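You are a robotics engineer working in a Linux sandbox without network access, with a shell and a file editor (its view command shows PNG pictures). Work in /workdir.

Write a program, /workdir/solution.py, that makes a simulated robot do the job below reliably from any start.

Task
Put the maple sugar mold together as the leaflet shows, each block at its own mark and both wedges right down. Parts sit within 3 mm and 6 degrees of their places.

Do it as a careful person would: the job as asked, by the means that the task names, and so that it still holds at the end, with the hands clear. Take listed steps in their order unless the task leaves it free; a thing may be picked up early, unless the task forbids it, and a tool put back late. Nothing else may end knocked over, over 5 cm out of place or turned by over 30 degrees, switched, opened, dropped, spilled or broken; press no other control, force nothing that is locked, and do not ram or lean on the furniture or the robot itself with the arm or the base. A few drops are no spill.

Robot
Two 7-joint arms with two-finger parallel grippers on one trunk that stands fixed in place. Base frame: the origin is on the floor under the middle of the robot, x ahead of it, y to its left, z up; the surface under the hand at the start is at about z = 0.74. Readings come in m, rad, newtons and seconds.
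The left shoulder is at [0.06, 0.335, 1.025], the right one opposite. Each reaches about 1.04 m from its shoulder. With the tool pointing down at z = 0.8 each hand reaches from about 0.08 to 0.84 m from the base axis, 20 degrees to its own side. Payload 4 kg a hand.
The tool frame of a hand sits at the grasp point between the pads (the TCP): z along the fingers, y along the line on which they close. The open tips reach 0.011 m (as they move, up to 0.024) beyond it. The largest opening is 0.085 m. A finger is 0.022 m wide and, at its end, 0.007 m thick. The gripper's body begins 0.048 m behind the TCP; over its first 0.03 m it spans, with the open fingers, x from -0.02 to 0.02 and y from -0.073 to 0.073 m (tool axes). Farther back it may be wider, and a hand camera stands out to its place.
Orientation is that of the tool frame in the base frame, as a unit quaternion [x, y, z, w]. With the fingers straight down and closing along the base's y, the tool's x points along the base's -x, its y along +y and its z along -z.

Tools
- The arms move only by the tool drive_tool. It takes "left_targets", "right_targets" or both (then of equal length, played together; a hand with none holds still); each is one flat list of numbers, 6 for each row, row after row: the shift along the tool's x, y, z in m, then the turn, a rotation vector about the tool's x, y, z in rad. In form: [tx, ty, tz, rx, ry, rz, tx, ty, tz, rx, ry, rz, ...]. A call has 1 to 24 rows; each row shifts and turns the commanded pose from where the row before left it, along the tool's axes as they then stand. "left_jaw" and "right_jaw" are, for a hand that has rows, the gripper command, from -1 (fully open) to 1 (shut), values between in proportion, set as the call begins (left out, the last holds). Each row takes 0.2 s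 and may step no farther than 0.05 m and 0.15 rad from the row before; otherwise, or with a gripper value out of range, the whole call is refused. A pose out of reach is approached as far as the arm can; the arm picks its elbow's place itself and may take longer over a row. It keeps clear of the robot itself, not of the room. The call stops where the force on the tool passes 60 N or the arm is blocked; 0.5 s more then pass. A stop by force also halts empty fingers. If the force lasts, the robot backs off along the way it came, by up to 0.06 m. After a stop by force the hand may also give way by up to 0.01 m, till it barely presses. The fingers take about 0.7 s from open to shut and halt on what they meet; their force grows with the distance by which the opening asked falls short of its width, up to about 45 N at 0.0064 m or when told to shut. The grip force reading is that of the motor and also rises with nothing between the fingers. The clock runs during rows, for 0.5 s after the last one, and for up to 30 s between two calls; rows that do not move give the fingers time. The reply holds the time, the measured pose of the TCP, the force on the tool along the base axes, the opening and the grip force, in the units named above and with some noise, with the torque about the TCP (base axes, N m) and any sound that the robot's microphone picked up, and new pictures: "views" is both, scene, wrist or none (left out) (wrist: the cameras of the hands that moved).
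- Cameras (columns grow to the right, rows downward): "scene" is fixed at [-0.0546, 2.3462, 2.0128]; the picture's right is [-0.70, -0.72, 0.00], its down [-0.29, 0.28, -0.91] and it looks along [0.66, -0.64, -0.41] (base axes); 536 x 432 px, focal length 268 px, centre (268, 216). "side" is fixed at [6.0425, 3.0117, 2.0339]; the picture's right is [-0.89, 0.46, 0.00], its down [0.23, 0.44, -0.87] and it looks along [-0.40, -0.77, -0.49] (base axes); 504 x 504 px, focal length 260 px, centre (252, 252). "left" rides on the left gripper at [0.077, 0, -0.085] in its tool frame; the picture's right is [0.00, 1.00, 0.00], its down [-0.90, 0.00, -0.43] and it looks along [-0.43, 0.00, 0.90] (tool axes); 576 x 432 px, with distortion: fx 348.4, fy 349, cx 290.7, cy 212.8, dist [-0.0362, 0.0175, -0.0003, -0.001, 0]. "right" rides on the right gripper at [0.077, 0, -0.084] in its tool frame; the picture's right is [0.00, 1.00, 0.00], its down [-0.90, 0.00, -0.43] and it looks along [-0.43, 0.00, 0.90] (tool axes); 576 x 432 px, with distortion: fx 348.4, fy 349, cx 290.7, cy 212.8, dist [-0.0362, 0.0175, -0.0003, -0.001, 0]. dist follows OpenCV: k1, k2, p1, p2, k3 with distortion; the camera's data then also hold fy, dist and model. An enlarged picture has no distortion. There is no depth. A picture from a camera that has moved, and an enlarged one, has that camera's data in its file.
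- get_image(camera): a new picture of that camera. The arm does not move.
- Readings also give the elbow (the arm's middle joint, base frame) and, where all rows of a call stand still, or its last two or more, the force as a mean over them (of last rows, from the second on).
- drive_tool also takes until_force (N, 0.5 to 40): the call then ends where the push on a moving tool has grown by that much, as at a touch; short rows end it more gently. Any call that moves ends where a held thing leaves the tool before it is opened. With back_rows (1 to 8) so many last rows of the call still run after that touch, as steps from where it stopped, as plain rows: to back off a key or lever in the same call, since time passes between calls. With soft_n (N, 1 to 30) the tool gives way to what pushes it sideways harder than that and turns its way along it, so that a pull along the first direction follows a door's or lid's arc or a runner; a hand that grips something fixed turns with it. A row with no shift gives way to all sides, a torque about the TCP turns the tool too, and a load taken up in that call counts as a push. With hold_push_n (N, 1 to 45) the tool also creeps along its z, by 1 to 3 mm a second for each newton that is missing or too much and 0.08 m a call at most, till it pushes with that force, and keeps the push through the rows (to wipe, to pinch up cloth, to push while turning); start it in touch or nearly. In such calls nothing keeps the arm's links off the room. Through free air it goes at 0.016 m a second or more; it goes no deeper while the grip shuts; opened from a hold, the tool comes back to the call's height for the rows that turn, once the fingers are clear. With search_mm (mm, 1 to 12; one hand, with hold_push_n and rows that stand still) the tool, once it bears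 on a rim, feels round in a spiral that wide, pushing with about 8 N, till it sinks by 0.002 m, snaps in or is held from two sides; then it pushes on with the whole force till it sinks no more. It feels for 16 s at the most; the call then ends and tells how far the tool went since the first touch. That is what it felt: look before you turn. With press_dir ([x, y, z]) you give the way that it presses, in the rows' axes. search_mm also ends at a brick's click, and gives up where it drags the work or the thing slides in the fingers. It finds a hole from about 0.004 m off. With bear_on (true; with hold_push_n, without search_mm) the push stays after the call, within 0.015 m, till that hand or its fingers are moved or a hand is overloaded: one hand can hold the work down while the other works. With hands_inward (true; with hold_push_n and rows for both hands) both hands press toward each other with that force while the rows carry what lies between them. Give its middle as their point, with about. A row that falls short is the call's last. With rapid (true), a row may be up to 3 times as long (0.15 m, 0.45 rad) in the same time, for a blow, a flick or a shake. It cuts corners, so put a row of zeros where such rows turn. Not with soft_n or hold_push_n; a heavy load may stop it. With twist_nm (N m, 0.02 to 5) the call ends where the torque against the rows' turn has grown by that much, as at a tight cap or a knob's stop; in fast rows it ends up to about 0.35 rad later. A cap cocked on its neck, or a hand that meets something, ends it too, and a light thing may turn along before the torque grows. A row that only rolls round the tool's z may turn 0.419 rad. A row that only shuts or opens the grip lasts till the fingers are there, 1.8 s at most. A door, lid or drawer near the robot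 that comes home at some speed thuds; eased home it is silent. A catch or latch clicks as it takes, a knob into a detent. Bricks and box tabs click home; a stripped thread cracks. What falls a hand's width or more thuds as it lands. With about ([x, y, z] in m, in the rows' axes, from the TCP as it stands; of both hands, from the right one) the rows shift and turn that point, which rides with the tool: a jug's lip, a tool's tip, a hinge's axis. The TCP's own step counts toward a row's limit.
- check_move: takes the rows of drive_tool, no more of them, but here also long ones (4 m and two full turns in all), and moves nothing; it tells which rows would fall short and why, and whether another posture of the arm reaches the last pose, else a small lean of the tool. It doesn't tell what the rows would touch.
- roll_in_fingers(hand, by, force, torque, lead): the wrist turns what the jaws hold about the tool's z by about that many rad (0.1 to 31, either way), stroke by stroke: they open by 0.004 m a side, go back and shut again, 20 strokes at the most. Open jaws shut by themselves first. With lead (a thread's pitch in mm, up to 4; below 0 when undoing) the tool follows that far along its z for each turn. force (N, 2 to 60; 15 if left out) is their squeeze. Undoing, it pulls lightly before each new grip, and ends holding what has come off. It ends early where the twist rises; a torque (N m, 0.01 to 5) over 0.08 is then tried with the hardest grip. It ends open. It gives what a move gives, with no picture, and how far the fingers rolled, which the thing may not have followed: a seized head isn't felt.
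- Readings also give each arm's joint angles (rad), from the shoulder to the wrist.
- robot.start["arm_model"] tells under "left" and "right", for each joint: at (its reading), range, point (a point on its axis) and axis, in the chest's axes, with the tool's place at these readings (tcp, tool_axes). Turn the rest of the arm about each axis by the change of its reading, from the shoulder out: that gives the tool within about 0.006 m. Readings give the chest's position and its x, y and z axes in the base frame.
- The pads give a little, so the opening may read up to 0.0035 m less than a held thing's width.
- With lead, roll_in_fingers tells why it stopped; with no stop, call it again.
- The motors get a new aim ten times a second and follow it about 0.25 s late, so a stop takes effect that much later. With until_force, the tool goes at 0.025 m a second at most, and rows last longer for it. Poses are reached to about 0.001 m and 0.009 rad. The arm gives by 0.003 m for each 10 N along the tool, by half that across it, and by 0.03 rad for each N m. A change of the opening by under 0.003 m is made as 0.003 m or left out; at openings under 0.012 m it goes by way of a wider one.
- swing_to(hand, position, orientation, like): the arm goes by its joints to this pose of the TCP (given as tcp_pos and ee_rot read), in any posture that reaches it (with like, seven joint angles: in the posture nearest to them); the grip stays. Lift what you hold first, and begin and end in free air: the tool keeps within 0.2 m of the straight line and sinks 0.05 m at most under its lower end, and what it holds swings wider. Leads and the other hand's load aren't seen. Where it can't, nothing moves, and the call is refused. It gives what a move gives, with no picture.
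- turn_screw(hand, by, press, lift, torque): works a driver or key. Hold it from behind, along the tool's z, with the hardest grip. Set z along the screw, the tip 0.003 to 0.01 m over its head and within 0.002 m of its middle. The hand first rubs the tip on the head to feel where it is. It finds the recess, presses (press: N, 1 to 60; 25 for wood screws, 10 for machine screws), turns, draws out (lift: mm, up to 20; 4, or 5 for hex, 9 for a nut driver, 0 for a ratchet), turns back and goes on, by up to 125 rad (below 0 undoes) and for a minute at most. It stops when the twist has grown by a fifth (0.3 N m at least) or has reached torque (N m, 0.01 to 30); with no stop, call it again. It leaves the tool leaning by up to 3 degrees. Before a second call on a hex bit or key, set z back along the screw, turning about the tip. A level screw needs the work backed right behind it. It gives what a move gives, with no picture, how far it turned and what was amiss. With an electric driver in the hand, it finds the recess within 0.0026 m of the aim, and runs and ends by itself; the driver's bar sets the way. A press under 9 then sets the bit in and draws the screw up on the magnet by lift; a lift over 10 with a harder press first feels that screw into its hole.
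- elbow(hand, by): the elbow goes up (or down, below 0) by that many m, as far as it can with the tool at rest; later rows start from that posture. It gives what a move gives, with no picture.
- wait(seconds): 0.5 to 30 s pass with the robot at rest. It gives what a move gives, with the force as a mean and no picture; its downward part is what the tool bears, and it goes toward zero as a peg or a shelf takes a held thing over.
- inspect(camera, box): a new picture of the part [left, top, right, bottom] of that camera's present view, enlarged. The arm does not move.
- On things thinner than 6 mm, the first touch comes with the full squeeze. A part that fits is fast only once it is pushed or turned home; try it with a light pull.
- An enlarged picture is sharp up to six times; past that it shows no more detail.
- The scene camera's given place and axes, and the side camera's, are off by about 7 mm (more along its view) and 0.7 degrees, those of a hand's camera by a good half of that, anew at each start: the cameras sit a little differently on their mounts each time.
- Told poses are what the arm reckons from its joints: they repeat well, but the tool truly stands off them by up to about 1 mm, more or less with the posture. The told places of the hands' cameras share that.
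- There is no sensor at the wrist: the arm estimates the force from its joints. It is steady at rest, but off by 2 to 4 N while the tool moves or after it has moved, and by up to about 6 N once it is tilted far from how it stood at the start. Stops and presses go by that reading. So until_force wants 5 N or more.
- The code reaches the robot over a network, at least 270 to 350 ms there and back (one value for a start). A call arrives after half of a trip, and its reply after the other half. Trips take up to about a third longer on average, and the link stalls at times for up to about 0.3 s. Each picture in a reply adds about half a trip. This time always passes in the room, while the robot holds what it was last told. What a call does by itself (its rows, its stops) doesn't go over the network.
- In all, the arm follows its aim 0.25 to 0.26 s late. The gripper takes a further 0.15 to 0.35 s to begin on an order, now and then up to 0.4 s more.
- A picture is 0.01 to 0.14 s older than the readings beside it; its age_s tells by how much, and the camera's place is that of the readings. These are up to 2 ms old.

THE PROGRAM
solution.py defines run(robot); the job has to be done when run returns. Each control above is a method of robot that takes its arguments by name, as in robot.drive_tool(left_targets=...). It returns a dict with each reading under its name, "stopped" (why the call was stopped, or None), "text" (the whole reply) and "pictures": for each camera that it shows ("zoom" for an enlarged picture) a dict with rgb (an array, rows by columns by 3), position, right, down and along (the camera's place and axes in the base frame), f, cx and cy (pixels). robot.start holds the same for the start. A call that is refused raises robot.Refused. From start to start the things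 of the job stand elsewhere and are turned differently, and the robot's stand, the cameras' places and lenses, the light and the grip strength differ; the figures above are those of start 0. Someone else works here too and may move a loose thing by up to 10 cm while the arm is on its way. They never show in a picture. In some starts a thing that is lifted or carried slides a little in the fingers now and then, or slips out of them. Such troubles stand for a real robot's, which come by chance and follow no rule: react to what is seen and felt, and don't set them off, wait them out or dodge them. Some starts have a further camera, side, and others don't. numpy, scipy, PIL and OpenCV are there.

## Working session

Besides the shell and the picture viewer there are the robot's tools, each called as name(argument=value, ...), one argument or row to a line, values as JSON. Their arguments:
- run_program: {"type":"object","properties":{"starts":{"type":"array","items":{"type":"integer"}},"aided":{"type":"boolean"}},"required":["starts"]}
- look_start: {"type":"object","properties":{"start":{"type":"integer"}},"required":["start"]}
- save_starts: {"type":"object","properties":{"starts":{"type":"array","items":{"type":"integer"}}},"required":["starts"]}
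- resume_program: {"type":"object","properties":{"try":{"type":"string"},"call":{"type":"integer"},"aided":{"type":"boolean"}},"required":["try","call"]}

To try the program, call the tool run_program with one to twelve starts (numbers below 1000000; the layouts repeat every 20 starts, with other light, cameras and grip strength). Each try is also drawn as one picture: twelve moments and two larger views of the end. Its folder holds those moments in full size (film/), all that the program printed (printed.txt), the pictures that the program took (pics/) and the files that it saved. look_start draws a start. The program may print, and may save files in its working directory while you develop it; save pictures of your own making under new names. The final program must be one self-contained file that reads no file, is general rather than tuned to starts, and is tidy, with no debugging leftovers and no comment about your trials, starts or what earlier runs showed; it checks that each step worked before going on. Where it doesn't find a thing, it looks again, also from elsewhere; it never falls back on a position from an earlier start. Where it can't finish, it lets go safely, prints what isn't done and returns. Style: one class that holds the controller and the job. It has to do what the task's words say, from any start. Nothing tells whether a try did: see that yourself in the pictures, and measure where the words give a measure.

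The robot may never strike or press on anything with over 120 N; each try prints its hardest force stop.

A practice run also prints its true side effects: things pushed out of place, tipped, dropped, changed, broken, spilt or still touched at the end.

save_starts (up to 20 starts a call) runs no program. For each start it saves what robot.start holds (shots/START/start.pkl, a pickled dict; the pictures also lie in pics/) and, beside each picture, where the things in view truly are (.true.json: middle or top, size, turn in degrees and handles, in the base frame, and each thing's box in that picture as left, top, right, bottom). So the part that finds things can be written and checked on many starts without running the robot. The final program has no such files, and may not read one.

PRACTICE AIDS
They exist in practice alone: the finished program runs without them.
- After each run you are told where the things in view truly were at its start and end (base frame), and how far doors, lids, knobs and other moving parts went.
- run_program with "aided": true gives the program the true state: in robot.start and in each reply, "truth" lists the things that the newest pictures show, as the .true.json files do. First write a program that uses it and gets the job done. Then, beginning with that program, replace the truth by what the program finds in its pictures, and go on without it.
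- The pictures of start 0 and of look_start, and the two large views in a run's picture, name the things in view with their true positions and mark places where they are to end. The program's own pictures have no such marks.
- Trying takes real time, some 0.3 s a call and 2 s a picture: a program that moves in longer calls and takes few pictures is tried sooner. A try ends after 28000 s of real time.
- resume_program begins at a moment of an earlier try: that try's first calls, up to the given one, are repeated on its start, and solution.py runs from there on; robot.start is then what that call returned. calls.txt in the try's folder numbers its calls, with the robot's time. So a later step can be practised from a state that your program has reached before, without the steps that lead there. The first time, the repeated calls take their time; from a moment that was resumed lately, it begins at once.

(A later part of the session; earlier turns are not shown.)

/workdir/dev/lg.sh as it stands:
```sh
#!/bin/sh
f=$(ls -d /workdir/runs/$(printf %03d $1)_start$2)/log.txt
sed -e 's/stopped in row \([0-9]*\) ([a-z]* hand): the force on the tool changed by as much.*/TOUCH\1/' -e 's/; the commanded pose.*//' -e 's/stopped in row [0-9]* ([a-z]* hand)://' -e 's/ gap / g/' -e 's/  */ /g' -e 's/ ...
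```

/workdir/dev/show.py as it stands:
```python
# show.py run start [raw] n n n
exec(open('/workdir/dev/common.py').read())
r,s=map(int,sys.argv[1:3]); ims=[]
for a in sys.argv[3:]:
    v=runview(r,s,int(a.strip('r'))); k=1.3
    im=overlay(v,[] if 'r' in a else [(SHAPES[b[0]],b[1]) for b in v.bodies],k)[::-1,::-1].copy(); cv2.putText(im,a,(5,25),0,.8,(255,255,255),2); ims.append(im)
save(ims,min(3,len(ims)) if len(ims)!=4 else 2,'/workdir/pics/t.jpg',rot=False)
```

```bash
cd /workdir && cat dev/debug_tail.py && dev/lg.sh 25 101 | grep -v -E "^ *[0-9.]* *(drive|offset)" | grep -n -E "CHECKPOINT|SAID|DROP|RECOVER|STOCK|SEATED|Setback" | cut -c1-200 | tail -70
```

```text
# ======== development only
import pickle, time, traceback, sys
np.set_printoptions(precision=2, suppress=True, linewidth=200)
K6 = np.array([1e3] * 3 + [1 / DEG] * 3)
LOG = open('log.txt', 'w')
def log(*a): _print(*a, file=LOG, flush=True)
_print = print
def print(*a, **k):
    _print(*a, **k); log('SAID', *a)
    if sys.exc_info()[0]: log('   at', ' < '.join('%s:%d' % (f.name, f.lineno) for f in traceback.extract_tb(sys.exc_info()[2])[::-1] if f.name != 'g'))
STATE = Record(n=0, calls=0, view=None, job=None, depth=0, drops=0)
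def wrap_method(name, before=None, after=None):
    f = getattr(MoldBuilder, name)
    def g(self, *a, **k):
        if before: before(self, *a, **k)
        t = time.process_time()
        r = f(self, *a, **k)
        if after: after(self, r, time.process_time() - t, *a, **k)
        return r
    setattr(MoldBuilder, name, g)
def snap(self):
    v = STATE.view
    if v is not None:
        pickle.dump(dict(camera=v.camera, tool=v.tool, focal=v.focal, centre=v.centre, hand=v.hand, gap=STATE.gap, mount=self.mount[v.hand],
                         bodies=[(t.kind, t.pose.copy(), t.seat.name if t.seat else None) for t in self.things]), open('v%03d.pkl' % v.n, 'wb'))
def after_picture(self, v, dt, hand):
    STATE.n += 1; v.n = STATE.n; STATE.view = v; STATE.gap = self.gap(hand); snap(self)
    log('  pic', v.n, hand)
wrap_method('picture', after=after_picture)
_fit = fit_pose
FITLOG = []
def fit_pose(views, shape, guess, spread, others=(), search=True):
    r = _fit(views, shape, guess, spread, others, search)
    STATE.lastfit = r
    if STATE.depth == 0: FITLOG.append((shape.kind, r))
    return r
def before_see(self, *a): FITLOG.clear(); STATE.before = {id(t): t.pose for t in self.things}
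def after_see(self, r, dt, view, thing=None, *a):
    snap(self)
    t = thing if hasattr(thing, 'shape') else self.base
    f = next((f for k, f in FITLOG if np.allclose(f.pose, t.pose, atol=1e-7)), FITLOG[0][1])
    mates = [(k, '%.2f' % g.support, g.count) for k, g in FITLOG if k != 'mold'] if t is self.base else ''
    log('    see', t.kind, '%.2f' % f.support, f.count, 'n%d' % len(FITLOG), twist_between(STATE.before[id(t)], t.pose) * K6, *[' '.join(map(str, m)) for m in mates])
for _n in ('see_thing', 'see_held', 'see_mold'): wrap_method(_n, before_see, after_see)
def quiet(self, *a): STATE.depth += 1; STATE.before = {id(t): t.pose for t in self.things}; STATE.keep = list(self.things)
def loud(self, r, dt, *a):
    STATE.depth -= 1; snap(self)
    log('STOCK %.0fs' % dt, 'missing', self.missing(), 'lost', self.mold_lost, 'table %.4f' % self.table)
    for t in self.things:
        if id(t) not in STATE.before or max(apart(STATE.before[id(t)], t.pose) / np.array([.003, .06])) > 1:
            log('    +', t.kind, apply(t.pose, t.shape.middle) * 1e3, Rotation.from_matrix(t.pose[:3, :3]).as_euler('ZYX', True).round(0), t.seat.name if t.seat else '')
wrap_method('take_stock', quiet, loud)
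def after_choose(self, p, dt, options):
    if p is None: return log('CHOOSE none of', len(options), '%.1fs' % dt)
    log('CHOOSE', describe(p), 'of', len(options), '%.1fs' % dt)
def describe(p):
    return ' '.join(map(str, (p.thing.kind, p.hand, [s.seat.name for s in p.stations if hasattr(s, 'seat')], 'cost %.2f' % p.cost, 'tip', (p.grasp @ shift(z=tip_depth(p.width)))[:3, 3] * 1e3, 'dir', p.grasp[:3, 2],
        'w %.0f' % (p.width * 1e3), np.round(np.array(p.openings) * 1e3), 'lean', np.round([np.arccos(-(s.pose @ p.grasp)[2, 2]) / DEG for s in p.stations]))))
wrap_method('choose', after=after_choose)
wrap_method('plan_pass', after=lambda self, r, dt, *a: log('PASS %.1fs' % dt, *((describe(r[0]), '\n   ->', describe(r[1]), '\n   at', r[2][:3, 3], [(r[2] @ p.grasp)[:3, 2] for p in r[:2]]) if r else ['none'])))
def after_sight(self, r, dt, hand, seat):
    o = self.offset_from(seat, self.held[hand]) * 1e3; log('   offset', o.min(0), o.max(0))
wrap_method('sight', after=after_sight)
def after_seated(self, r, dt, t, s):
    snap(self); log('SEATED', s.name)
def after_seen(self, r, dt, views, t, s):
    f = STATE.lastfit; o = self.offset_from(s, Record(kind=t.kind, shape=t.shape, pose=f.pose)) * 1e3
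    if not r or len(views) == 1 or not self.open_seats(): log('   check', s.name[-12:], r, '%.2f' % f.support, f.count, o.min(0).round(1), o.max(0).round(1))
wrap_method('seen_seated', after=after_seen)
wrap_method('mark_seated', after=after_seated)
for _n in ('recover', 'put_down', 'hand_over', 'survey', 'press_home'): wrap_method(_n, before=lambda self, *a, n=_n: log(n.upper()))
def after_aim(self, r, dt, hand, asked):
    R, k = self.readings, STATE.last
    e = np.linspace(SHOULDER['left'], R['left_elbow'], 10); d = np.linalg.norm(np.c_[e[:, 0] - .27, np.maximum(min(self.left_edge, 1) + .05 - e[:, 1], 0), np.maximum(e[:, 2] - 1.02, 0)], axis=1).min()
    STATE.rail = min(getattr(STATE, 'rail', 9), d)
    if 'blocked' in (R['stopped'] or ''): _print('BLOCKED', R['stopped'])
    log('  drive t%.0f' % R['t'], hand[0], len(k[hand + '_targets']) // 6, 'err', twist_between(asked, self.tool[hand]) * K6, 'F', np.array(R[hand + '_wrist_force']).round(1), 'gap %.1f' % (self.gap(hand) * 1e3), ('q %s est %.1f el %s' % (np.round(R[hand + '_joint angles'], 1), wrist_angles(hand, self.tool[hand])[2], np.round(R[hand + '_elbow'], 2))) if len(k[hand + '_targets']) > 36 and 'until_force' not in k else '',
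        'SEARCH' if 'search_mm' in k else 'uf%d' % k['until_force'] if 'until_force' in k else '', R['stopped'] or '', [l for l in R['text'].split('\n') if 'sound' in l.lower() or 'heard' in l.lower()] or '')
wrap_method('follow_aim', after=after_aim)
class Counting:
    def __init__(self, robot): self.robot = robot; self.start = robot.start; self.Refused = robot.Refused
    def __getattr__(self, name):
        def call(**k):
            STATE.calls += 1; STATE.last = k
            r = getattr(self.robot, name)(**k)
            if name == 'check_move' and 'fall short' in r['text']: log('  CHECK', r['text'][:6], r['text'][r['text'].find('('):][:200], 'of', len(list(k.values())[0]) // 6)
            if name == 'swing_to': log('  SWING', r['text'][:300])
            return r
        return call
def checkpoint(self, *a):
    log('CHECKPOINT', STATE.calls)
    state = {k: v for k, v in vars(self).items() if k not in ('robot', 'readings')}
    shapes = [vars(t).pop('shape') for t in self.things]
    pickle.dump((state, STATE.calls, STATE.n), open('state%d.pkl' % STATE.calls, 'wb'))
    for t, s in zip(self.things, shapes): t.shape = s
wrap_method('advance', before=checkpoint)
_drive = MoldBuilder.drive
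DICE = np.random.default_rng()
def dropping(self, hand, poses, gap=None, **options):
    t = self.held[hand]
    if DROPS and t and t.kind != 'base' and not self.held[OTHER[hand]] and sys._getframe(1).f_code.co_name == 'try_travel' and STATE.drops < DROPS[0] and DICE.random() < DROPS[1].get(t.kind, 0.15) and self.tool[hand][2, 3] < 0.9 and poses[-1][2, 3] < 0.9:
        STATE.drops += 1; k = DICE.integers(1, len(poses) + 1)
        _drive(self, hand, poses[:k]); log('DROP', t.kind, t.pose[:3, 3], k, len(poses)); _print('DROP', t.kind)
        _drive(self, hand, [self.aim[hand]], t.width + 0.012); _drive(self, hand, [self.aim[hand]], 0); raise RuntimeError('caught again')
    _drive(self, hand, poses, gap, **options)
MoldBuilder.drive = dropping
DROPS = None
def run(robot):
    robot = Counting(robot)
    if RESUME:
        job = MoldBuilder.__new__(MoldBuilder); job.robot = robot
        state, STATE.calls, STATE.n = pickle.load(open(RESUME, 'rb')); job.done = False; job.left_edge = 0.504; vars(job).update(state); job.steps = leaflet_steps()
        seats = {s.name: s for s in itertools.chain(*job.steps)}
        for t in job.things: t.shape = SHAPES[t.kind]; t.seat = t.seat and seats[t.seat.name]
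        job.note(robot.wait(seconds=0.5))
    else:
        job = MoldBuilder(robot)
    try:
        job.build()
    except Exception as e:
        log(traceback.format_exc()); print('CRASH', repr(e))
    print('seated', sum(bool(t.seat) for t in job.things), 't', job.readings['t'], 'cpu %.0f' % time.process_time(), 'rail %.2f edge %.2f' % (STATE.rail, job.left_edge))
601:SEATED plain-edge side
602:CHECKPOINT 727
610:CHECKPOINT 745
624:SEATED divider after the tree
625:CHECKPOINT 763
633:CHECKPOINT 779
647:SEATED divider after the heart
648:CHECKPOINT 798
656:CHECKPOINT 815
658:DROP divider [0.57 -0.08 0.82] 7 8
659:SAID Setback: the divider slipped out of the right hand.
661:CHECKPOINT 820
662:RECOVER
666:STOCK 25s missing {'divider': 1} lost False table 0.7401
678:STOCK 36s missing {'divider': 1} lost False table 0.7401
691:STOCK 37s missing {'divider': 1} lost False table 0.7401
692:CHECKPOINT 933
693:SAID Setback: no part for the divider after the star is to be seen.
695:CHECKPOINT 933
696:RECOVER
707:STOCK 21s missing {} lost False table 0.7401
709:CHECKPOINT 947
719:SAID Setback: the jaws did not close on the divider as they should.
721:CHECKPOINT 964
722:RECOVER
727:STOCK 34s missing {} lost False table 0.7401
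729:CHECKPOINT 977
735:SAID Setback: the jaws did not close on the divider as they should.
737:CHECKPOINT 990
738:RECOVER
742:STOCK 33s missing {'divider': 1} lost False table 0.7401
754:STOCK 41s missing {'divider': 1} lost False table 0.7401
772:STOCK 40s missing {'divider': 1} lost False table 0.7401
773:CHECKPOINT 1105
774:SAID Setback: no part for the divider after the star is to be seen.
776:CHECKPOINT 1105
777:RECOVER
787:STOCK 24s missing {} lost False table 0.7401
789:CHECKPOINT 1119
796:SAID Setback: the divider is not where it was.
798:CHECKPOINT 1128
799:RECOVER
804:STOCK 34s missing {} lost False table 0.7401
806:CHECKPOINT 1142
814:CHECKPOINT 1152
818:CHECKPOINT 1158
826:CHECKPOINT 1169
830:CHECKPOINT 1175
838:CHECKPOINT 1186
845:SAID Setback: the divider is not where it was.
847:CHECKPOINT 1196
848:RECOVER
853:STOCK 28s missing {'divider': 1} lost False table 0.7401
866:STOCK 39s missing {'divider': 1} lost False table 0.7401
884:STOCK 36s missing {'divider': 1} lost False table 0.7401
885:CHECKPOINT 1310
886:SAID Setback: no part for the divider after the star is to be seen.
888:CHECKPOINT 1310
889:RECOVER
899:STOCK 20s missing {} lost False table 0.7401
902:CHECKPOINT 1324
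910:CHECKPOINT 1334
917:SAID Setback: the divider is not where it was.
919:CHECKPOINT 1344
920:RECOVER
924:STOCK 34s missing {} lost False table 0.7401
926:CHECKPOINT 1358
932:SAID Setback: the jaws did not close on the divider as they should.
934:SAID Not done: divider after the star, tree-end yoke, star-end yoke, tree-end wedge, star-end wedge.
935:SAID seated 7 t 2171.8 cpu 589 rail 0.34 edge 0.61
```

```bash
cd /workdir && dev/lg.sh 25 101 | grep -v -E "^ *[0-9.]* *(drive|offset)" | sed -n '656,745p' | grep -v CHECK\  | cut -c1-200; ls runs/025_start101 | head -30
```

```text
CHECKPOINT 815
CHOOSE divider right ['divider after the star'] cost 0.00 tip [0.8 -0.29 34.96] dir [-0. 0.01 -1. ] w 8 [18.] lean [0.] of 2 0.0s
DROP divider [0.57 -0.08 0.82] 7 8
SAID Setback: the divider slipped out of the right hand.
 at check_holds:1009 < drive:1021 < dropping:1881 < try_travel:1115 < travel:1121 < insert:1595 < set_in:1620 < deliver:1541 < advance:1737 < build:1761
CHECKPOINT 820
RECOVER
 pic 98 right
 pic 99 right
 pic 100 right
STOCK 25s missing {'divider': 1} lost False table 0.7401
SURVEY
 pic 101 right
 pic 102 right
 pic 103 right
 pic 104 right
 pic 105 right
 pic 106 left
 pic 107 left
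 pic 108 left
 pic 109 left
 pic 110 left
STOCK 36s missing {'divider': 1} lost False table 0.7401
 pic 111 right
 pic 112 right
 pic 113 right
 pic 114 right
 pic 115 right
 pic 116 right
 pic 117 left
 pic 118 left
 pic 119 left
 pic 120 left
 pic 121 left
 pic 122 left
STOCK 37s missing {'divider': 1} lost False table 0.7401
CHECKPOINT 933
SAID Setback: no part for the divider after the star is to be seen.
 at fetch:1518 < advance:1745 < build:1761
CHECKPOINT 933
RECOVER
 pic 123 left
 pic 124 left
 pic 125 left
 check tree block None 0.00 0 [0. 0. 0.] [0. 0. 0.]
 check in-edge side False 0.88 237 [-270.5 -19.2 0. ] [269.7 18.1 1.2]
 check ed-edge side None 0.92 132 [-0. -0.2 -0.7] [0. 0.3 -0.5]
 check ter the tree None 0.00 0 [0. 0. 0.] [0. 0. 0.]
 check er the heart None 0.00 0 [0. 0. 0.] [0. 0. 0.]
 check heart block None 0.00 0 [0. 0. 0.] [0. 0. 0.]
 check star block None 0.00 0 [0. 0. 0.] [0. 0. 0.]
STOCK 21s missing {} lost False table 0.7401
 + divider [507.78 165.46 840.8 ] [-180. -3. 121.] 
CHECKPOINT 947
CHOOSE none of 0 0.0s
PASS 0.1s divider left [] cost 1.57 tip [0. 12.5 32.86] dir [0. -0.97 0.26] w 8 [30.] lean [16.] 
 -> divider right ['divider after the star'] cost 1.63 tip [0. -9.82 39.71] dir [0. -0.26 -0.97] w 8 [18.] lean [15.] 
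 at [0.53 -0.14 0.84] [array([-0.17, -0.74, -0.65]), array([0.12, 0.64, -0.76])]
CHOOSE divider left [] cost 1.57 tip [0. 12.5 32.86] dir [0. -0.97 0.26] w 8 [30.] lean [16.] of 1 0.0s
 pic 126 left
 see divider 0.85 266 n6 [-0.76 0.9 1.34 -0.63 0.19 -0.04]
 pic 127 left
 see divider 0.67 210 n1 [-0.46 3.53 -1.83 -0.08 -0.01 0.01]
SAID Setback: the jaws did not close on the divider as they should.
 at close_on:1486 < grasp:1498 < fetch:1532 < advance:1745 < build:1761
CHECKPOINT 964
RECOVER
 pic 128 left
 pic 129 left
 pic 130 left
 check star block None 0.86 98 [0.4 -0.7 -0.8] [0.9 -0.3 -0.5]
STOCK 34s missing {} lost False table 0.7401
 + divider [499.93 33.73 792. ] [0. -6. -2.] 
CHECKPOINT 977
CHOOSE divider left ['divider after the star'] cost 1.22 tip [0. -6. 41.5] dir [0. -0. -1.] w 8 [30. 18.] lean [7. 0.] of 1600 0.1s
 pic 131 left
 see divider 0.65 194 n2 [1.08 -0. 0.36 -0.02 1.36 0.14]
 pic 132 left
 see divider 0.52 180 n1 [1.27 -1.13 -0.29 0.04 0.79 -0.32]
SAID Setback: the jaws did not close on the divider as they should.
 at close_on:1486 < grasp:1498 < fetch:1532 < advance:1745 < build:1761
CHECKPOINT 990
RECOVER
 pic 133 left
 pic 134 left
 pic 135 left
STOCK 33s missing {'divider': 1} lost False table 0.7401
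SURVEY
 pic 136 right
 pic 137 right
calls.txt
film
film.png
log.txt
pics
printed.txt
solution.py
state0.pkl
state1105.pkl
state1119.pkl
state1128.pkl
state1142.pkl
state1152.pkl
state1158.pkl
state1169.pkl
state117.pkl
state1175.pkl
state1186.pkl
state1196.pkl
state1310.pkl
state1324.pkl
state1334.pkl
state1344.pkl
state1358.pkl
state140.pkl
state162.pkl
state168.pkl
state253.pkl
state259.pkl
state344.pkl
```

```bash
cd /workdir && python dev/show.py 25 101 98r 99r 100r 126 128 131
```

```text
(no output)
```

View /workdir/pics/t.jpg

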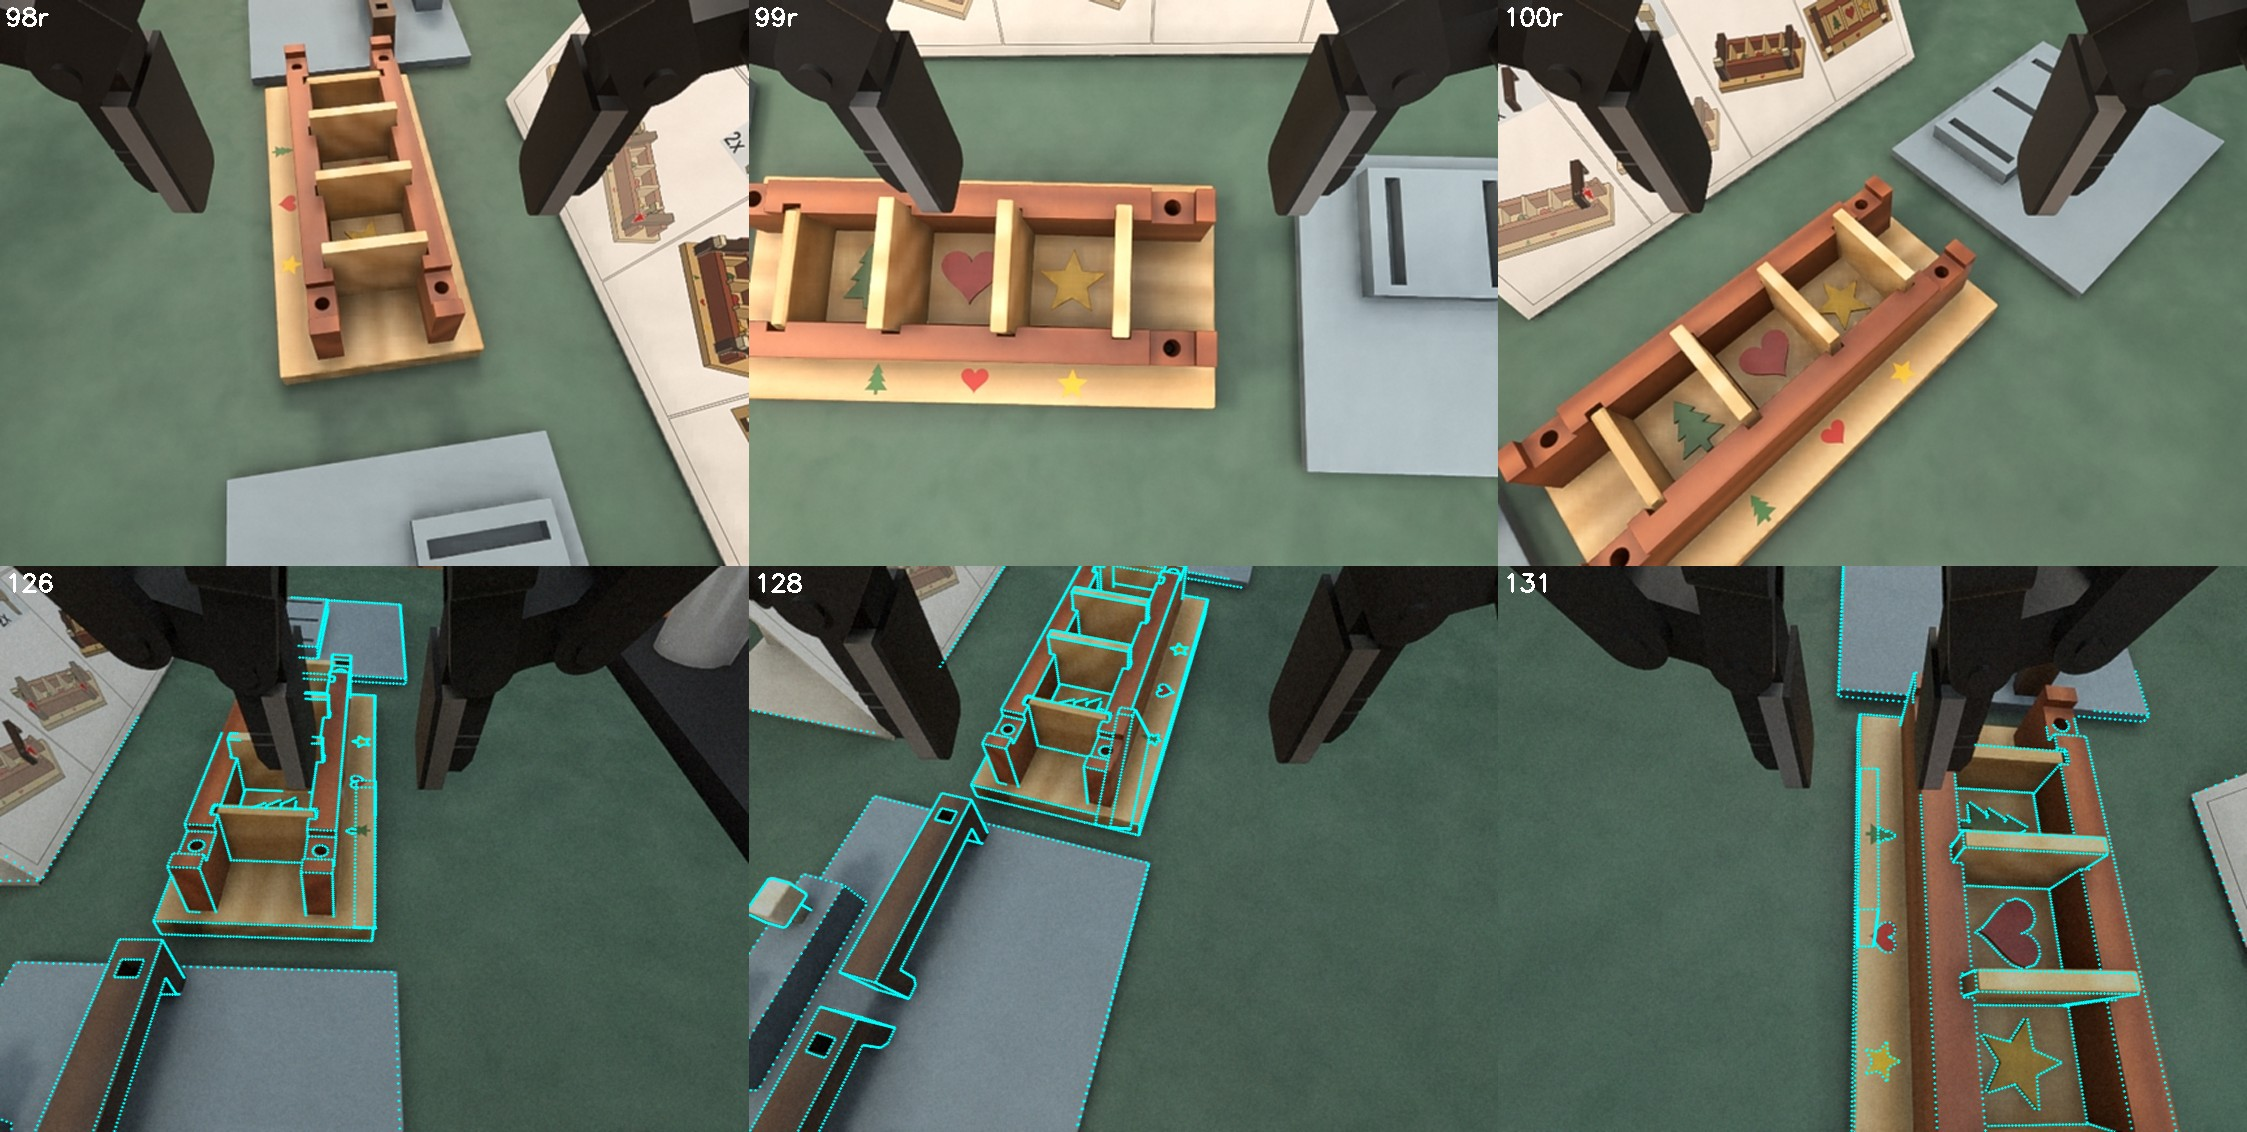

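```bash
cd /workdir && cat src/d_search.py src/c_vision.py
```

```text
# ---------------------------------------------------------------- finding things by colour and bulk

# Colours relative to the green table: log(red / green), log(green / blue), log(brightness).
# Each entry is the mean, the spread, and how the first two go together.
COLOURS = {
    'table': ((0.01, 0.0, -0.1), (0.04, 0.025, 0.4), 0.0),
    'board': ((0.12, -0.19, 0.2), (0.025, 0.025, 0.4), 0.4),
    'paper': ((0.24, -0.11, 0.65), (0.02, 0.018, 0.2), 0.3),
    'wood': ((0.40, 0.21, 0.42), (0.06, 0.07, 0.28), 0.7),
    'side': ((0.62, 0.09, -0.16), (0.12, 0.12, 0.5), 0.88),
    'yoke': ((0.41, 0.02, -0.45), (0.06, 0.07, 0.5), 0.8),
    'wedge': ((0.24, -0.04, 0.55), (0.05, 0.06, 0.3), 0.75),
    'tree': ((-0.11, 0.29, -0.04), (0.08, 0.07, 0.3), 0.0),
    'heart': ((1.03, -0.02, 0.06), (0.17, 0.08, 0.3), 0.0),
    'star': ((0.42, 0.84, 0.35), (0.07, 0.26, 0.3), 0.3),
}
PAINT = {'base': ['wood'], 'divider': ['wood'], 'frame board': ['board'], 'print board': ['board'],
         'leaflet': ['paper'], **{kind: [kind] for kind in ('side', 'yoke', 'wedge', 'table')},
         **{kind: ['wood', kind] for kind in MARKS}, 'mold': ['wood', 'side', 'yoke', *MARKS]}
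CELL = np.array([0.004, 0.004, 0.006])


def colour_shares(image):
    """For each colour class, how likely each pixel is to show it."""
    light = np.log(image + 4)
    green = (light[..., 1] - light[..., [0, 2]].max(2) > 0.08) & (image[..., 1] > 30)
    light -= np.median(light[green], 0) if green.any() else 0
    tone = np.dstack([light[..., 0] - light[..., 1], light[..., 1] - light[..., 2], light.mean(2)])
    odds = {}
    for name, (mean, spread, bond) in COLOURS.items():
        u, v, w = np.moveaxis((tone - np.float32(mean)) / np.float32(spread), 2, 0)
        distance = (u * u - 2 * bond * u * v + v * v) / (1 - bond ** 2) + w * w
        odds[name] = (1 + distance / 8) ** -6 * float(np.prod(spread) * np.sqrt(1 - bond ** 2)) ** -0.5
    total = sum(odds.values()) + 0.02
    return {name: value / total for name, value in odds.items()}


def hand_mask(view):
    mask = np.zeros(view.image.shape[:2], np.uint8)
    for shape, pose in view.hand_bodies:
        for solid in shape.solids:
            outline = cv2.convexHull(np.clip(project(view, apply(pose, solid)), -1e4, 1e4).astype(np.int32))
            cv2.fillConvexPoly(mask, outline, 1)
    return cv2.dilate(mask, np.ones((9, 9))) > 0


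def colour_space(views, low, high, headroom=0.0):
    """A grid of cells between two corners, and the pixel on which each cell falls in each view.

    Loose things are sought with their lowest points up to the headroom above the grid's floor.
    """
    cells = np.stack(np.meshgrid(*map(np.arange, low, high, CELL), indexing='ij'), -1).astype(np.float32)
    sights = []
    for view in views:
        pixels = project(view, cells.reshape(-1, 3))
        seen = np.flatnonzero(in_frame(view, pixels))
        flat = np.rint(pixels[seen]).astype(np.int32) @ np.int32([1, view.image.shape[1]])
        free = ~hand_mask(view).ravel()[flat]
        view.shares = view.shares or colour_shares(view.image)
        sights.append((view.shares, seen[free].astype(np.int32), flat[free]))
    return Record(low=np.array(low), size=cells.shape[:3], sights=sights, headroom=headroom, evidence={})


def evidence_for(space, kind):
    """How well the views agree that each cell has this kind's colour."""
    if kind in space.evidence:
        return space.evidence[kind]
    total, count = np.zeros((2, np.prod(space.size)), np.float32)
    for shares, seen, flat in space.sights:
        share = sum(shares[name] for name in PAINT[kind])
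        if kind in FITTINGS:
            share = share + 0.6 * (1 - sum(shares[name] for name in {'table', 'board', *PAINT[kind]}))
        total[seen] += np.log(0.15 + 0.85 * share).ravel()[flat]
        count[seen] += 1
    space.evidence = {kind: np.exp((total - 0.3) / (count + 0.2)).reshape(space.size)}
    return space.evidence[kind]


def table_outline(views, height):
    """The convex hull of the large patches of the table's colour."""
    space = colour_space(views, (0.1, -0.9, height), (1.1, 0.9, height + MM))
    _, labels, stats, _ = cv2.connectedComponentsWithStats(np.uint8(evidence_for(space, 'table')[..., 0] > 0.6))
    cells = np.argwhere(np.isin(labels, 1 + np.flatnonzero(stats[1:, cv2.CC_STAT_AREA] > 1500)))
    if not len(cells):
        raise RuntimeError('the table is not to be seen')
    return ConvexHull(space.low[:2] + cells * CELL[:2])


def likely_poses(space, shape, resting, others, most):
    """Poses at which the shape, resting this way up, fills cells of its colour and leaves those around it free."""
    evidence, rng = evidence_for(space, shape.kind), np.random.default_rng(0)
    corners = apply(resting, shape.corners)
    low, high = corners.min(0), corners.max(0)
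    radius = np.linalg.norm((high - low)[:2]) / 2
    inner = rng.uniform(low, np.minimum(high, [1, 1, low[2] + 0.06]), (12000, 3))
    shell = inner + unit(rng.normal(size=inner.shape) * [1, 1, 0]) * (0.009 + 0.13 * radius)
    depth, gap = (clearance(shape.faces, apply(inverse(resting), points)) for points in (inner, shell))
    inner, shell = (points[(depth < -MM) & (gap > 0.003)][:100] for points in (inner, shell))
    anchor = inner[np.linalg.norm(inner - inner.mean(0), axis=1).argmin()]
    offsets = np.vstack([inner, shell]) - anchor
    weights = np.repeat([1, -0.7], len(inner)) / len(inner)

    def score(trials):
        cos, sin = np.cos(trials[:, 3:]), np.sin(trials[:, 3:])
        turned = cos * offsets[:, 0] - sin * offsets[:, 1], sin * offsets[:, 0] + cos * offsets[:, 1], offsets[:, 2]
        index = [np.clip((trials[:, [axis]] + turned[axis] - space.low[axis]) / CELL[axis] + 0.5,
                         0, space.size[axis] - 1).astype(np.int32) for axis in range(3)]
        return evidence[tuple(index)] @ weights

    lowest = space.low[2] + anchor[2] - low[2]
    highest = lowest + (0 if shape.kind in FLAT else space.headroom)
    anchors = space.low + np.argwhere(evidence > 0.45) * CELL
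    anchors = rng.permutation(anchors[(anchors[:, 2] > lowest - 0.004) & (anchors[:, 2] < highest + 0.004)])[:6000]
    for other, pose in others:
        anchors = anchors[clearance(other.faces, apply(inverse(pose), anchors)) > 0.002]
    if not len(anchors):
        return []
    trials = np.c_[anchors[rng.integers(len(anchors), size=40000)], rng.uniform(-np.pi, np.pi, 40000)]
    trials = trials[np.argsort(-np.concatenate([score(batch) for batch in np.split(trials, 10)]))[:4000]]
    found = []
    while len(trials) and len(found) < 2 * most:
        best = trials[0]
        near = np.linalg.norm(trials[:, :2] - best[:2], axis=1) < 0.012 + 0.15 * radius
        trials = trials[~(near & (np.cos(trials[:, 3] - best[3]) > 0.85))]
        for step in (0.008, 0.005, 0.003, 0.002):
            around = np.vstack([best, best + rng.normal(size=(120, 4)) * step * [1, 1, 0.4, 1 / radius]])
            around[:, 2] = np.clip(around[:, 2], lowest, highest)
            best = around[score(around).argmax()]
        if not any(np.linalg.norm(best[:2] - known[:2]) < 0.01 and np.cos(best[3] - known[3]) > 0.95
                   for _, known in found):
            found.append((score(best[None])[0], best))
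    found.sort(key=lambda entry: -entry[0])
    return [shift(*best[:3]) @ turn('z', best[3]) @ shift(*-anchor) @ resting for _, best in found[:most]]


def look_alikes(shape, pose):
    """The turns after which the shape, as it lies, has nearly the same outline."""
    turns = [('z', 2)] * (shape.kind not in ('wedge', 'divider', 'leaflet'))
    if shape.kind in (*MARKS, 'print board'):
        turns += [('z', 1), ('z', 3)]
    if pose[2, 2] < 0.7:
        turns += [('x', 2), ('y', 2)] + [('x', 1), ('x', 3)] * (shape.kind == 'divider')
    return [shift(*shape.middle) @ turn(axis, quarters * np.pi / 2) @ shift(*-shape.middle) for axis, quarters in turns]


def turned_right(views, shape, fit, others):
    """The fit, or that of a look-alike turn which the pictures bear out clearly better, and that turn.

    Creases that find an edge count for a fit and the others against it, so a feature tells at either end.
    """
    trials = [(fit, np.eye(4))] + [(fit_pose(views, shape, fit.pose @ twin, [0.002] * 3 + [0.02] * 3, others), twin)
                                   for twin in look_alikes(shape, fit.pose)]
    return max(trials, key=lambda trial: trial[0].count * (trial[0].support - 0.5) + 6 * (trial[0] is fit))


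def share_in_view(view, shape, pose):
    points = apply(pose, shape.points[::len(shape.points) // 30])
    return (in_frame(view, project(view, points)) & unobstructed(view, points, view.hand_bodies)).mean()


def best_views(views, shape, pose, most):
    """The views that show the most of the shape, and from nearest."""
    worth = [share_in_view(view, shape, pose) / np.linalg.norm(view.camera[:3, 3] - pose[:3, 3]) for view in views]
    return [views[index] for index in np.argsort(worth)[::-1][:most]]


def colour_match(views, shape, pose, others):
    """How well the pictures show the shape's colours where this pose would put them."""
    kind = shape.kind
    points = np.random.default_rng(0).uniform(shape.low, shape.high, (600, 3))
    patches = [(points[clearance(shape.faces, points) < -MM][:100], PAINT[kind])]
    if kind in MARKS and pose[2, 2] > 0.7:
        points = box(np.arange(-20, 21, 2), np.arange(-20, 21, 2), [19])
        outline = motif(kind)[:, :2].astype(np.float32)
        depth = np.array([cv2.pointPolygonTest(outline, point[:2], True) for point in points])
        patches += [(points[depth > 1] * MM, [kind]), (points[(depth < -2.5) & (depth > -8)] * MM, ['wood'])]
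    match = 1.0
    for points, names in patches:
        points, shares = apply(pose, points), [0.0]
        for view in views:
            pixels = project(view, points)
            seen = in_frame(view, pixels) & unobstructed(view, points, [*view.hand_bodies, *others])
            columns, rows = np.rint(pixels[seen]).astype(int).T
            shares.extend(sum(view.shares[name][rows, columns] for name in names))
        match = min(match, np.mean(shares))
    return match


def best_fit(views, shape, guess, others):
    """The best of the fits from a rough guess: level, tilted or turned round. Its merit also counts the colours.

    The bare base is sought before the cameras are calibrated, when views still disagree, and so in one view.
    """
    radius = np.linalg.norm(shape.high - shape.low) / 2
    views = best_views(views, shape, guess, 1 if shape.kind == 'base' else 4)

    def attempt(start, slack, tilt, yaw):
        fit = fit_pose(views, shape, start, [slack, slack, 0.004, tilt, tilt, yaw], others)
        match = colour_match(views, shape, fit.pose, others)
        fit.merit = fit.support * min(match + 0.1, 1) ** 0.3 * min(fit.count / 150, 1) ** 0.5 - 0.1 * tilt
        return fit

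    tilts = (0.005,) if shape.kind in FLAT else (0.01, min(0.006 / radius, 0.2))
    fits = [attempt(guess, 0.004 + 0.03 * radius, tilt, 0.02 + 0.007 / radius) for tilt in tilts]
    best = max(fits, key=lambda fit: fit.merit)
    if best.support > 0.4:
        fits += [attempt(best.pose @ twin, 0.002, 0.02, 0.03) for twin in (np.eye(4), *look_alikes(shape, best.pose))]
    return max(fits, key=lambda fit: fit.merit)


def stands_clear(shape, pose, others):
    """Whether a thing at this pose keeps out of the others. Upright wedges and dividers stand in their racks."""
    racked = shape.kind in ('wedge', 'divider') and pose[2, 2] > 0.9
    boards = [body for body in others if 'board' in body[0].kind and not racked]
    solid = [body for body in others if 'board' not in body[0].kind]
    return room_around(shape, pose, solid) > -0.0025 and room_around(shape, pose, boards) > -0.005


def find(views, space, shape, wanted, others):
    """Poses of up to so many things of this shape: upright, else lying on a face, else leaning on something."""
    flat, found = shape.kind in FLAT, []
    leaning = [turn(axis, angle * DEG) @ resting for resting in RESTINGS for axis in 'xy' for angle in (-24, 24)]
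    rounds = [(RESTINGS[:1], 6 + 3 * wanted), (RESTINGS[1:], 4), (leaning, 2)]
    for restings, most in rounds[:1] if flat else rounds:
        known = others + [(shape, fit.pose) for fit in found if fit.merit > 0.75]
        guesses = [pose for resting in restings for pose in likely_poses(space, shape, resting, known, most)]
        fits, found = found + [best_fit(views, shape, guess, known) for guess in guesses], []
        for fit in sorted(fits, key=lambda fit: -fit.merit - 0.05 * np.abs(fit.pose[2, :3]).max() ** 8):
            if fit.merit > (0.5 if flat else 0.6) and len(found) < wanted:
                if stands_clear(shape, fit.pose, others + [(shape, other.pose) for other in found]):
                    found.append(fit)
        if len(found) == wanted and min(fit.merit for fit in found) > 0.75:
            break
    return [fit.pose for fit in found]


def calibrate(views, base, height):
    """The twist for each hand's camera mount, and the base's pose, with which all views of the base agree best."""
    fits = [(view, fit_pose([view], SHAPES['base'], base, [0.008] * 3 + [0.015] * 3)) for view in views]
    fits = [(view, fit) for view, fit in fits if fit.support > 0.55 and fit.count > 150]
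    wobble = np.diag([0.0005] * 3 + [0.0012] * 3) ** 2
    level = raised(levelled(base), height - base[2, 3])

    def misfits(values):
        twists, pose = dict(zip(HANDS, values.reshape(3, 6))), nudged(level, values[12:])
        result = [values[:12] / np.tile([0.005] * 3 + [0.008] * 3, 2), values[12:] / [1, 1, 0.001, 0.001, 0.001, 1]]
        for view, fit in fits:
            camera = view.tool @ nudged(inverse(view.tool) @ view.camera, twists[view.hand])
            error = twist_between(pose, camera @ inverse(view.camera) @ fit.pose)
            result.append(np.linalg.solve(np.linalg.cholesky(4 * np.linalg.inv(fit.information) + wobble), error))
        return np.concatenate(result)

    values = least_squares(misfits, np.zeros(18), x_scale=0.001, loss='soft_l1', f_scale=2).x
    return dict(zip(HANDS, values.reshape(3, 6))), nudged(level, values[12:])


# ---------------------------------------------------------------- pictures

def project(view, points):
    local = apply(inverse(view.camera), points)
    return local[..., :2] / np.maximum(local[..., 2:], 0.01) * view.focal + view.centre


def in_frame(view, pixels, margin=3):
    size = np.array(view.image.shape[1::-1])
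    return ((pixels > margin) & (pixels < size - 1 - margin)).all(-1)


def unobstructed(view, points, bodies):
    """Which points none of the bodies (pairs of shape and pose) hides from the camera."""
    seen = np.ones(len(points), bool)
    eye = view.camera[:3, 3]
    sight = unit(points - eye)
    for shape, pose in bodies:
        middle = apply(pose, shape.middle) - eye
        radius = np.linalg.norm(shape.high - shape.low) / 2
        near = seen & (middle @ middle - (sight @ middle) ** 2 < radius ** 2)
        if near.any():
            into = inverse(pose)
            seen[near] = ~hidden(shape.faces, apply(into, eye), apply(into, points[near]))
    return seen


def edge_profiles(view, shape, pose, others, reach, most):
    """Edge strength across each visible crease, reach pixels either way, and how a twist moves the crease."""
    points = apply(pose, shape.points)
    facing = np.einsum('nki,ni->nk', shape.normals, shape.points - apply(inverse(pose), view.camera[:3, 3]))
    chosen = np.flatnonzero(in_frame(view, project(view, points)) & (facing.prod(1) <= 0))
    chosen = chosen[::max(1, len(chosen) // (2 * most))]
    chosen = chosen[unobstructed(view, apply(pose, shape.probes[chosen]), [(shape, pose), *view.hand_bodies, *others])]
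    points = points[chosen]
    pixels = project(view, points)
    along = project(view, points + MM * shape.directions[chosen] @ pose[:3, :3].T) - pixels
    normal = unit(along) @ [[0, 1], [-1, 0]]
    offsets = np.arange(-reach - 1, reach + 2)
    if not len(chosen):
        return chosen, np.zeros((0, 2 * reach + 1)), np.zeros((0, 6))
    colours = 0
    for aside in (-1.2, 0, 1.2):
        grid = ((pixels + aside * unit(along))[:, None] + offsets[:, None] * normal[:, None]).astype(np.float32)
        colours = colours + cv2.remap(view.image, grid, None, cv2.INTER_LINEAR, borderMode=cv2.BORDER_REPLICATE) / 3
    strength = np.linalg.norm(colours[:, 2:] - colours[:, :-2], axis=2)
    strength /= np.sqrt(colours.mean((1, 2)) / 255 + 0.1)[:, None] * 25
    moved = np.stack([project(view, points + 1e-4 * axis) - pixels for axis in np.eye(3)], 2) / 1e-4
    slope = np.einsum('ni,nij->nj', normal, moved)
    return chosen, strength, np.c_[slope, np.cross(points - pose[:3, 3], slope)]


def nearest_edges(strength, expected):
    """Sub-pixel offset and weight of the edge that lies nearest to the expected offset in each profile."""
    before, here, after = strength[:, :-2], strength[:, 1:-1], strength[:, 2:]
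    peak = (here > before) & (here >= after) & (here > 0.25)
    offsets = np.arange(here.shape[1]) - here.shape[1] // 2
    offsets = offsets + 0.5 * (before - after) / np.minimum(before - 2 * here + after, -1e-6)
    appeal = np.where(peak, np.sqrt(np.minimum(here, 3)) / (1 + ((offsets - expected[:, None]) / 1.5) ** 2), 0)
    best = np.arange(len(here)), appeal.argmax(1)
    return np.where(peak[best], offsets[best], 99), np.minimum(here[best], 1) * peak[best]


def coarse_twist(strength, slopes, spread, rng):
    """The twist, within about the spread, that lays the most creases on edges (cross-entropy search)."""
    reach = strength.shape[1] // 2
    strength = np.minimum(strength, 1).astype(np.float32)
    strength -= strength.mean(1, keepdims=True)
    rows = np.arange(len(strength)) * strength.shape[1]
    mean, scatter = np.zeros(6), np.diag(spread ** 2)
    for blur, count in ((reach / 8, 1500), (reach / 12, 600), (reach / 20, 400), (0.3, 300), (0.3, 300)):
        table = cv2.GaussianBlur(strength, (0, 1), max(blur, 0.3)).ravel()
        twists = np.vstack([mean, rng.multivariate_normal(mean, scatter, count, method='eigh')])
        columns = np.clip(np.rint(twists @ slopes.T).astype(int) + reach, 0, 2 * reach)
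        score = table[rows + columns].mean(1) - 0.002 * ((twists / spread) ** 2).sum(1)
        best = twists[np.argsort(-score)[:15]]
        mean = best[:3].mean(0)
        scatter = np.cov(best.T) + np.diag((0.03 * spread) ** 2)
    return best[0]


def fit_pose(views, shape, guess, spread, others=(), search=True):
    """Lays the shape's creases on the pictures' edges, from a guess that is good to about the spread.

    The result tells the pose, the share of the visible creases that found an edge, and the information matrix.
    """
    spread, pose, rng = np.asarray(spread, float), guess, np.random.default_rng(0)

    def measure(reach, most):
        _, strengths, slopes = zip(*(edge_profiles(view, shape, pose, others, reach, most) for view in views))
        return np.vstack(strengths), np.vstack(slopes)

    if search:
        for scale in (1.0, 0.35):
            slopes = measure(1, 60)[1]
            if len(slopes) < 6:
                break
            reach = int(np.clip(2.5 * scale * np.linalg.norm(slopes * spread, axis=1).max(), 4, 60))
            pose = nudged(pose, coarse_twist(*measure(reach, 400 // len(views)), scale * spread, rng))
    support, count, information = 0.0, 0, np.diag(spread ** -2)
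    for _ in range(2):
        strength, slopes = measure(5, 1500)
        count = len(slopes)
        if count < 6:
            break
        twist, drift = np.zeros(6), twist_between(guess, pose)
        for width in (2.0, 1.4, 1.0, 0.8, 0.8):
            offsets, weights = nearest_edges(strength, slopes @ twist)
            misfit = offsets - slopes @ twist
            trust = weights / (1 + (misfit / width) ** 2) ** 2 * min(1, 100 / count)
            information = (slopes.T * trust) @ slopes + np.diag(spread ** -2)
            twist = np.linalg.solve(information, slopes.T @ (trust * offsets) - drift / spread ** 2)
        pose = nudged(pose, twist)
        support = np.mean(weights * np.exp(-(misfit / 1.5) ** 2))
    return Record(pose=pose, support=support, count=count, information=information)
```

```bash
cd /workdir && cat src/a_geom.py
```

```text
"""Puts the maple sugar mold together with two arms and their hand cameras."""
import heapq
import itertools
from contextlib import suppress
from functools import lru_cache
from types import SimpleNamespace as Record

import cv2
import numpy as np
from numpy.linalg import inv as inverse
from scipy.optimize import least_squares
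from scipy.spatial import ConvexHull
from scipy.spatial.transform import Rotation

MM = 1e-3
DEG = np.pi / 180
UP = np.array([0.0, 0.0, 1.0])


# ---------------------------------------------------------------- poses (4 x 4 matrices)

def pose_of(position=(0, 0, 0), rotation=np.eye(3)):
    pose = np.eye(4)
    pose[:3, :3], pose[:3, 3] = rotation, position
    return pose


def shift(x=0.0, y=0.0, z=0.0):
    return pose_of((x, y, z))


def turn(axis, angle):
    """Rotation about the x, y or z axis."""
    return pose_of(rotation=cv2.Rodrigues(angle * np.eye(3)['xyz'.index(axis)])[0])


def apply(pose, points):
    return np.asarray(points) @ pose[:3, :3].T + pose[:3, 3]


def nudged(pose, twist):
    """The pose shifted and turned about its own origin by a twist given in the outer frame."""
    twist = np.asarray(twist, float)
    return pose_of(pose[:3, 3] + twist[:3], cv2.Rodrigues(twist[3:])[0] @ pose[:3, :3])


def twist_between(start, end):
    """The twist with which nudged() takes start to end."""
    rotation = Rotation.from_matrix(end[:3, :3] @ start[:3, :3].T)
    return np.r_[end[:3, 3] - start[:3, 3], rotation.as_rotvec()]


def apart(one, other):
    """Distance and angle between two poses."""
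    twist = twist_between(one, other)
    return np.linalg.norm(twist[:3]), np.linalg.norm(twist[3:])


def raised(pose, height, direction=UP):
    return shift(*(height * direction)) @ pose


def levelled(pose):
    return pose_of(pose[:3, 3]) @ turn('z', np.arctan2(pose[1, 0], pose[0, 0]))


def wrapped(angle):
    return (angle + np.pi) % (2 * np.pi) - np.pi


def unit(vectors):
    return vectors / np.maximum(np.linalg.norm(vectors, axis=-1, keepdims=True), 1e-12)


# ---------------------------------------------------------------- shapes (unions of convex solids)

def box(xs, ys, zs):
    return np.array(list(itertools.product(xs, ys, zs)), float)


def span(middle, width):
    return middle - width / 2, middle + width / 2


def bevelled(xs, ys, zs, bevel):
    limits = np.array([xs, ys, zs], float)
    inner = limits + [bevel, -bevel]
    return np.vstack([box(*np.where(np.arange(3)[:, None] == axis, limits, inner)) for axis in range(3)])


def rectangle(xs, ys, z):
    return box(xs, ys, [z])[[0, 1, 3, 2]]


def ring(x, y, z, radius, count=16):
    angles = np.arange(count) * 2 * np.pi / count
    return np.c_[x + radius * np.cos(angles), y + radius * np.sin(angles), np.full(count, z)]


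def faces_of(solids):
    """Face planes (normal, offset) of convex solids, repeated to one length."""
    faces = [np.unique(ConvexHull(solid).equations.round(9), axis=0) for solid in solids]
    count = max(map(len, faces))
    return np.array([np.resize(planes, (count, 4)) for planes in faces])


def clearance(faces, points):
    """Roughly how far each point lies outside the solids; negative inside."""
    heights = points @ faces[..., :3].reshape(-1, 3).T + faces[..., 3].ravel()
    return heights.reshape(len(points), *faces.shape[:2]).max(2).min(1)


def hidden(faces, eye, points):
    """Whether the solids cut the line of sight from the eye to each point."""
    height = faces[..., :3] @ eye + faces[..., 3]
    slope = ((points - eye) @ faces[..., :3].reshape(-1, 3).T).reshape(len(points), *height.shape)
    cut = -height / np.where(np.abs(slope) < 1e-12, 1e-12, slope)
    enter = np.where(slope < 0, cut, 0).max(2)
    leave = np.where(slope >= 0, cut, 1).min(2)
    return (enter < np.minimum(leave, 1)).any(1)


def creases_of(solid, step):
    """Rows of point, direction and the two face normals, sampled along the edges of a convex solid."""
    hull = ConvexHull(solid)
    for face, neighbours in enumerate(hull.neighbors):
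        for other in neighbours[neighbours > face]:
            normals = hull.equations[[face, other], :3]
            if normals[0] @ normals[1] < 0.999:
                start, end = solid[np.intersect1d(hull.simplices[face], hull.simplices[other])]
                yield from ((point, unit(end - start), *normals) for point in points_along(start, end, step))


def points_along(start, end, step):
    count = max(1, round(np.linalg.norm(end - start) / step))
    return start + (np.arange(count)[:, None] + 0.5) / count * (end - start)


def make_shape(kind, sharp=(), smooth=(), outlines=(), relief=0.0, step=2.0, sanding=0.15):
    """A shape from millimetre data, with sample points along its creases and flat outlines.

    The creases of the smooth solids show only where they lie on the silhouette. With a relief, the outlines
    (clockwise) stand that high, and show at their foot on the near side.
    """
    solids = [solid * MM for solid in (*sharp, *smooth)]
    faces = faces_of(solids)
    creases = [np.array(list(creases_of(solid, step * MM))) for solid in solids]
    for rows in creases[:len(sharp)]:
        rows[:, 2:] = 0
    creases = np.vstack(creases)
    points, directions = creases[:, 0], creases[:, 1]
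    across = unit(np.cross(directions, np.eye(3)[np.abs(directions).argmin(1)]))
    angles = (np.arange(32) + 0.5)[:, None, None] * np.pi / 16
    spokes = np.cos(angles) * across + np.sin(angles) * np.cross(directions, across)
    free = np.array([clearance(faces, points + 0.2 * MM * spoke) > 0 for spoke in spokes])
    outward, opening = unit((spokes * free[..., None]).sum(0)), free.sum(0)
    probes = points + 0.1 * MM * outward
    creases[opening > 20, 0] -= sanding * MM * outward[opening > 20]
    rows = list(np.concatenate([creases, probes[:, None]], 1)[(opening > 0) & (opening != 16)])
    for outline in outlines:
        for start, end in zip(outline * MM, np.roll(outline, -1, 0) * MM):
            way = unit(end - start)
            for top, normal in ((relief, UP), (0, -UP)) if relief else ((0, 0 * UP),):
                rows += [(point, way, normal, np.cross(UP, way), point + 0.3 * MM * UP)
                         for point in points_along(start, end, step * MM) + top * MM * UP]
    rows, corners = np.array(rows), np.vstack(solids)
    frame = np.vstack([corners, [solid.mean(0) for solid in solids], rows[::max(1, int(4 / step)), 0]])
    return Record(kind=kind, solids=solids, faces=faces, points=rows[:, 0], directions=rows[:, 1], normals=rows[:, 2:4],
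                  probes=rows[:, 4], corners=corners[ConvexHull(corners).vertices], frame=frame,
                  low=corners.min(0), high=corners.max(0), middle=(corners.min(0) + corners.max(0)) / 2)


def joined(kind, bodies):
    """One rigid shape made of several bodies (pairs of shape and pose)."""
    count = max(shape.faces.shape[1] for shape, _ in bodies)
    faces = np.vstack([shape.faces.take(range(count), 1, mode='wrap') @ inverse(pose) for shape, pose in bodies])
    places = {name: np.vstack([apply(pose, getattr(shape, name)) for shape, pose in bodies])
              for name in ('points', 'probes', 'frame', 'corners')}
    ways = {name: np.vstack([getattr(shape, name) @ pose[:3, :3].T for shape, pose in bodies])
            for name in ('directions', 'normals')}
    low, high = places['frame'].min(0), places['frame'].max(0)
    return Record(kind=kind, faces=faces, low=low, high=high, middle=(low + high) / 2, **places, **ways)


def room_around(shape, pose, others, enough=0.03):
    """The least gap between a body and the others; negative where they overlap."""
    least = enough
    for other, at in others:
        relative = inverse(at) @ pose
        corners = apply(relative, shape.corners)
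        if (corners.min(0) > other.high + least).any() or (corners.max(0) < other.low - least).any():
            continue
        for points, solid in ((apply(relative, shape.frame), other), (apply(inverse(relative), other.frame), shape)):
            margin = max(least, 0)
            points = points[((points > solid.low - margin) & (points < solid.high + margin)).all(1)]
            if len(points):
                least = min(least, clearance(solid.faces, points).min())
    return least
```

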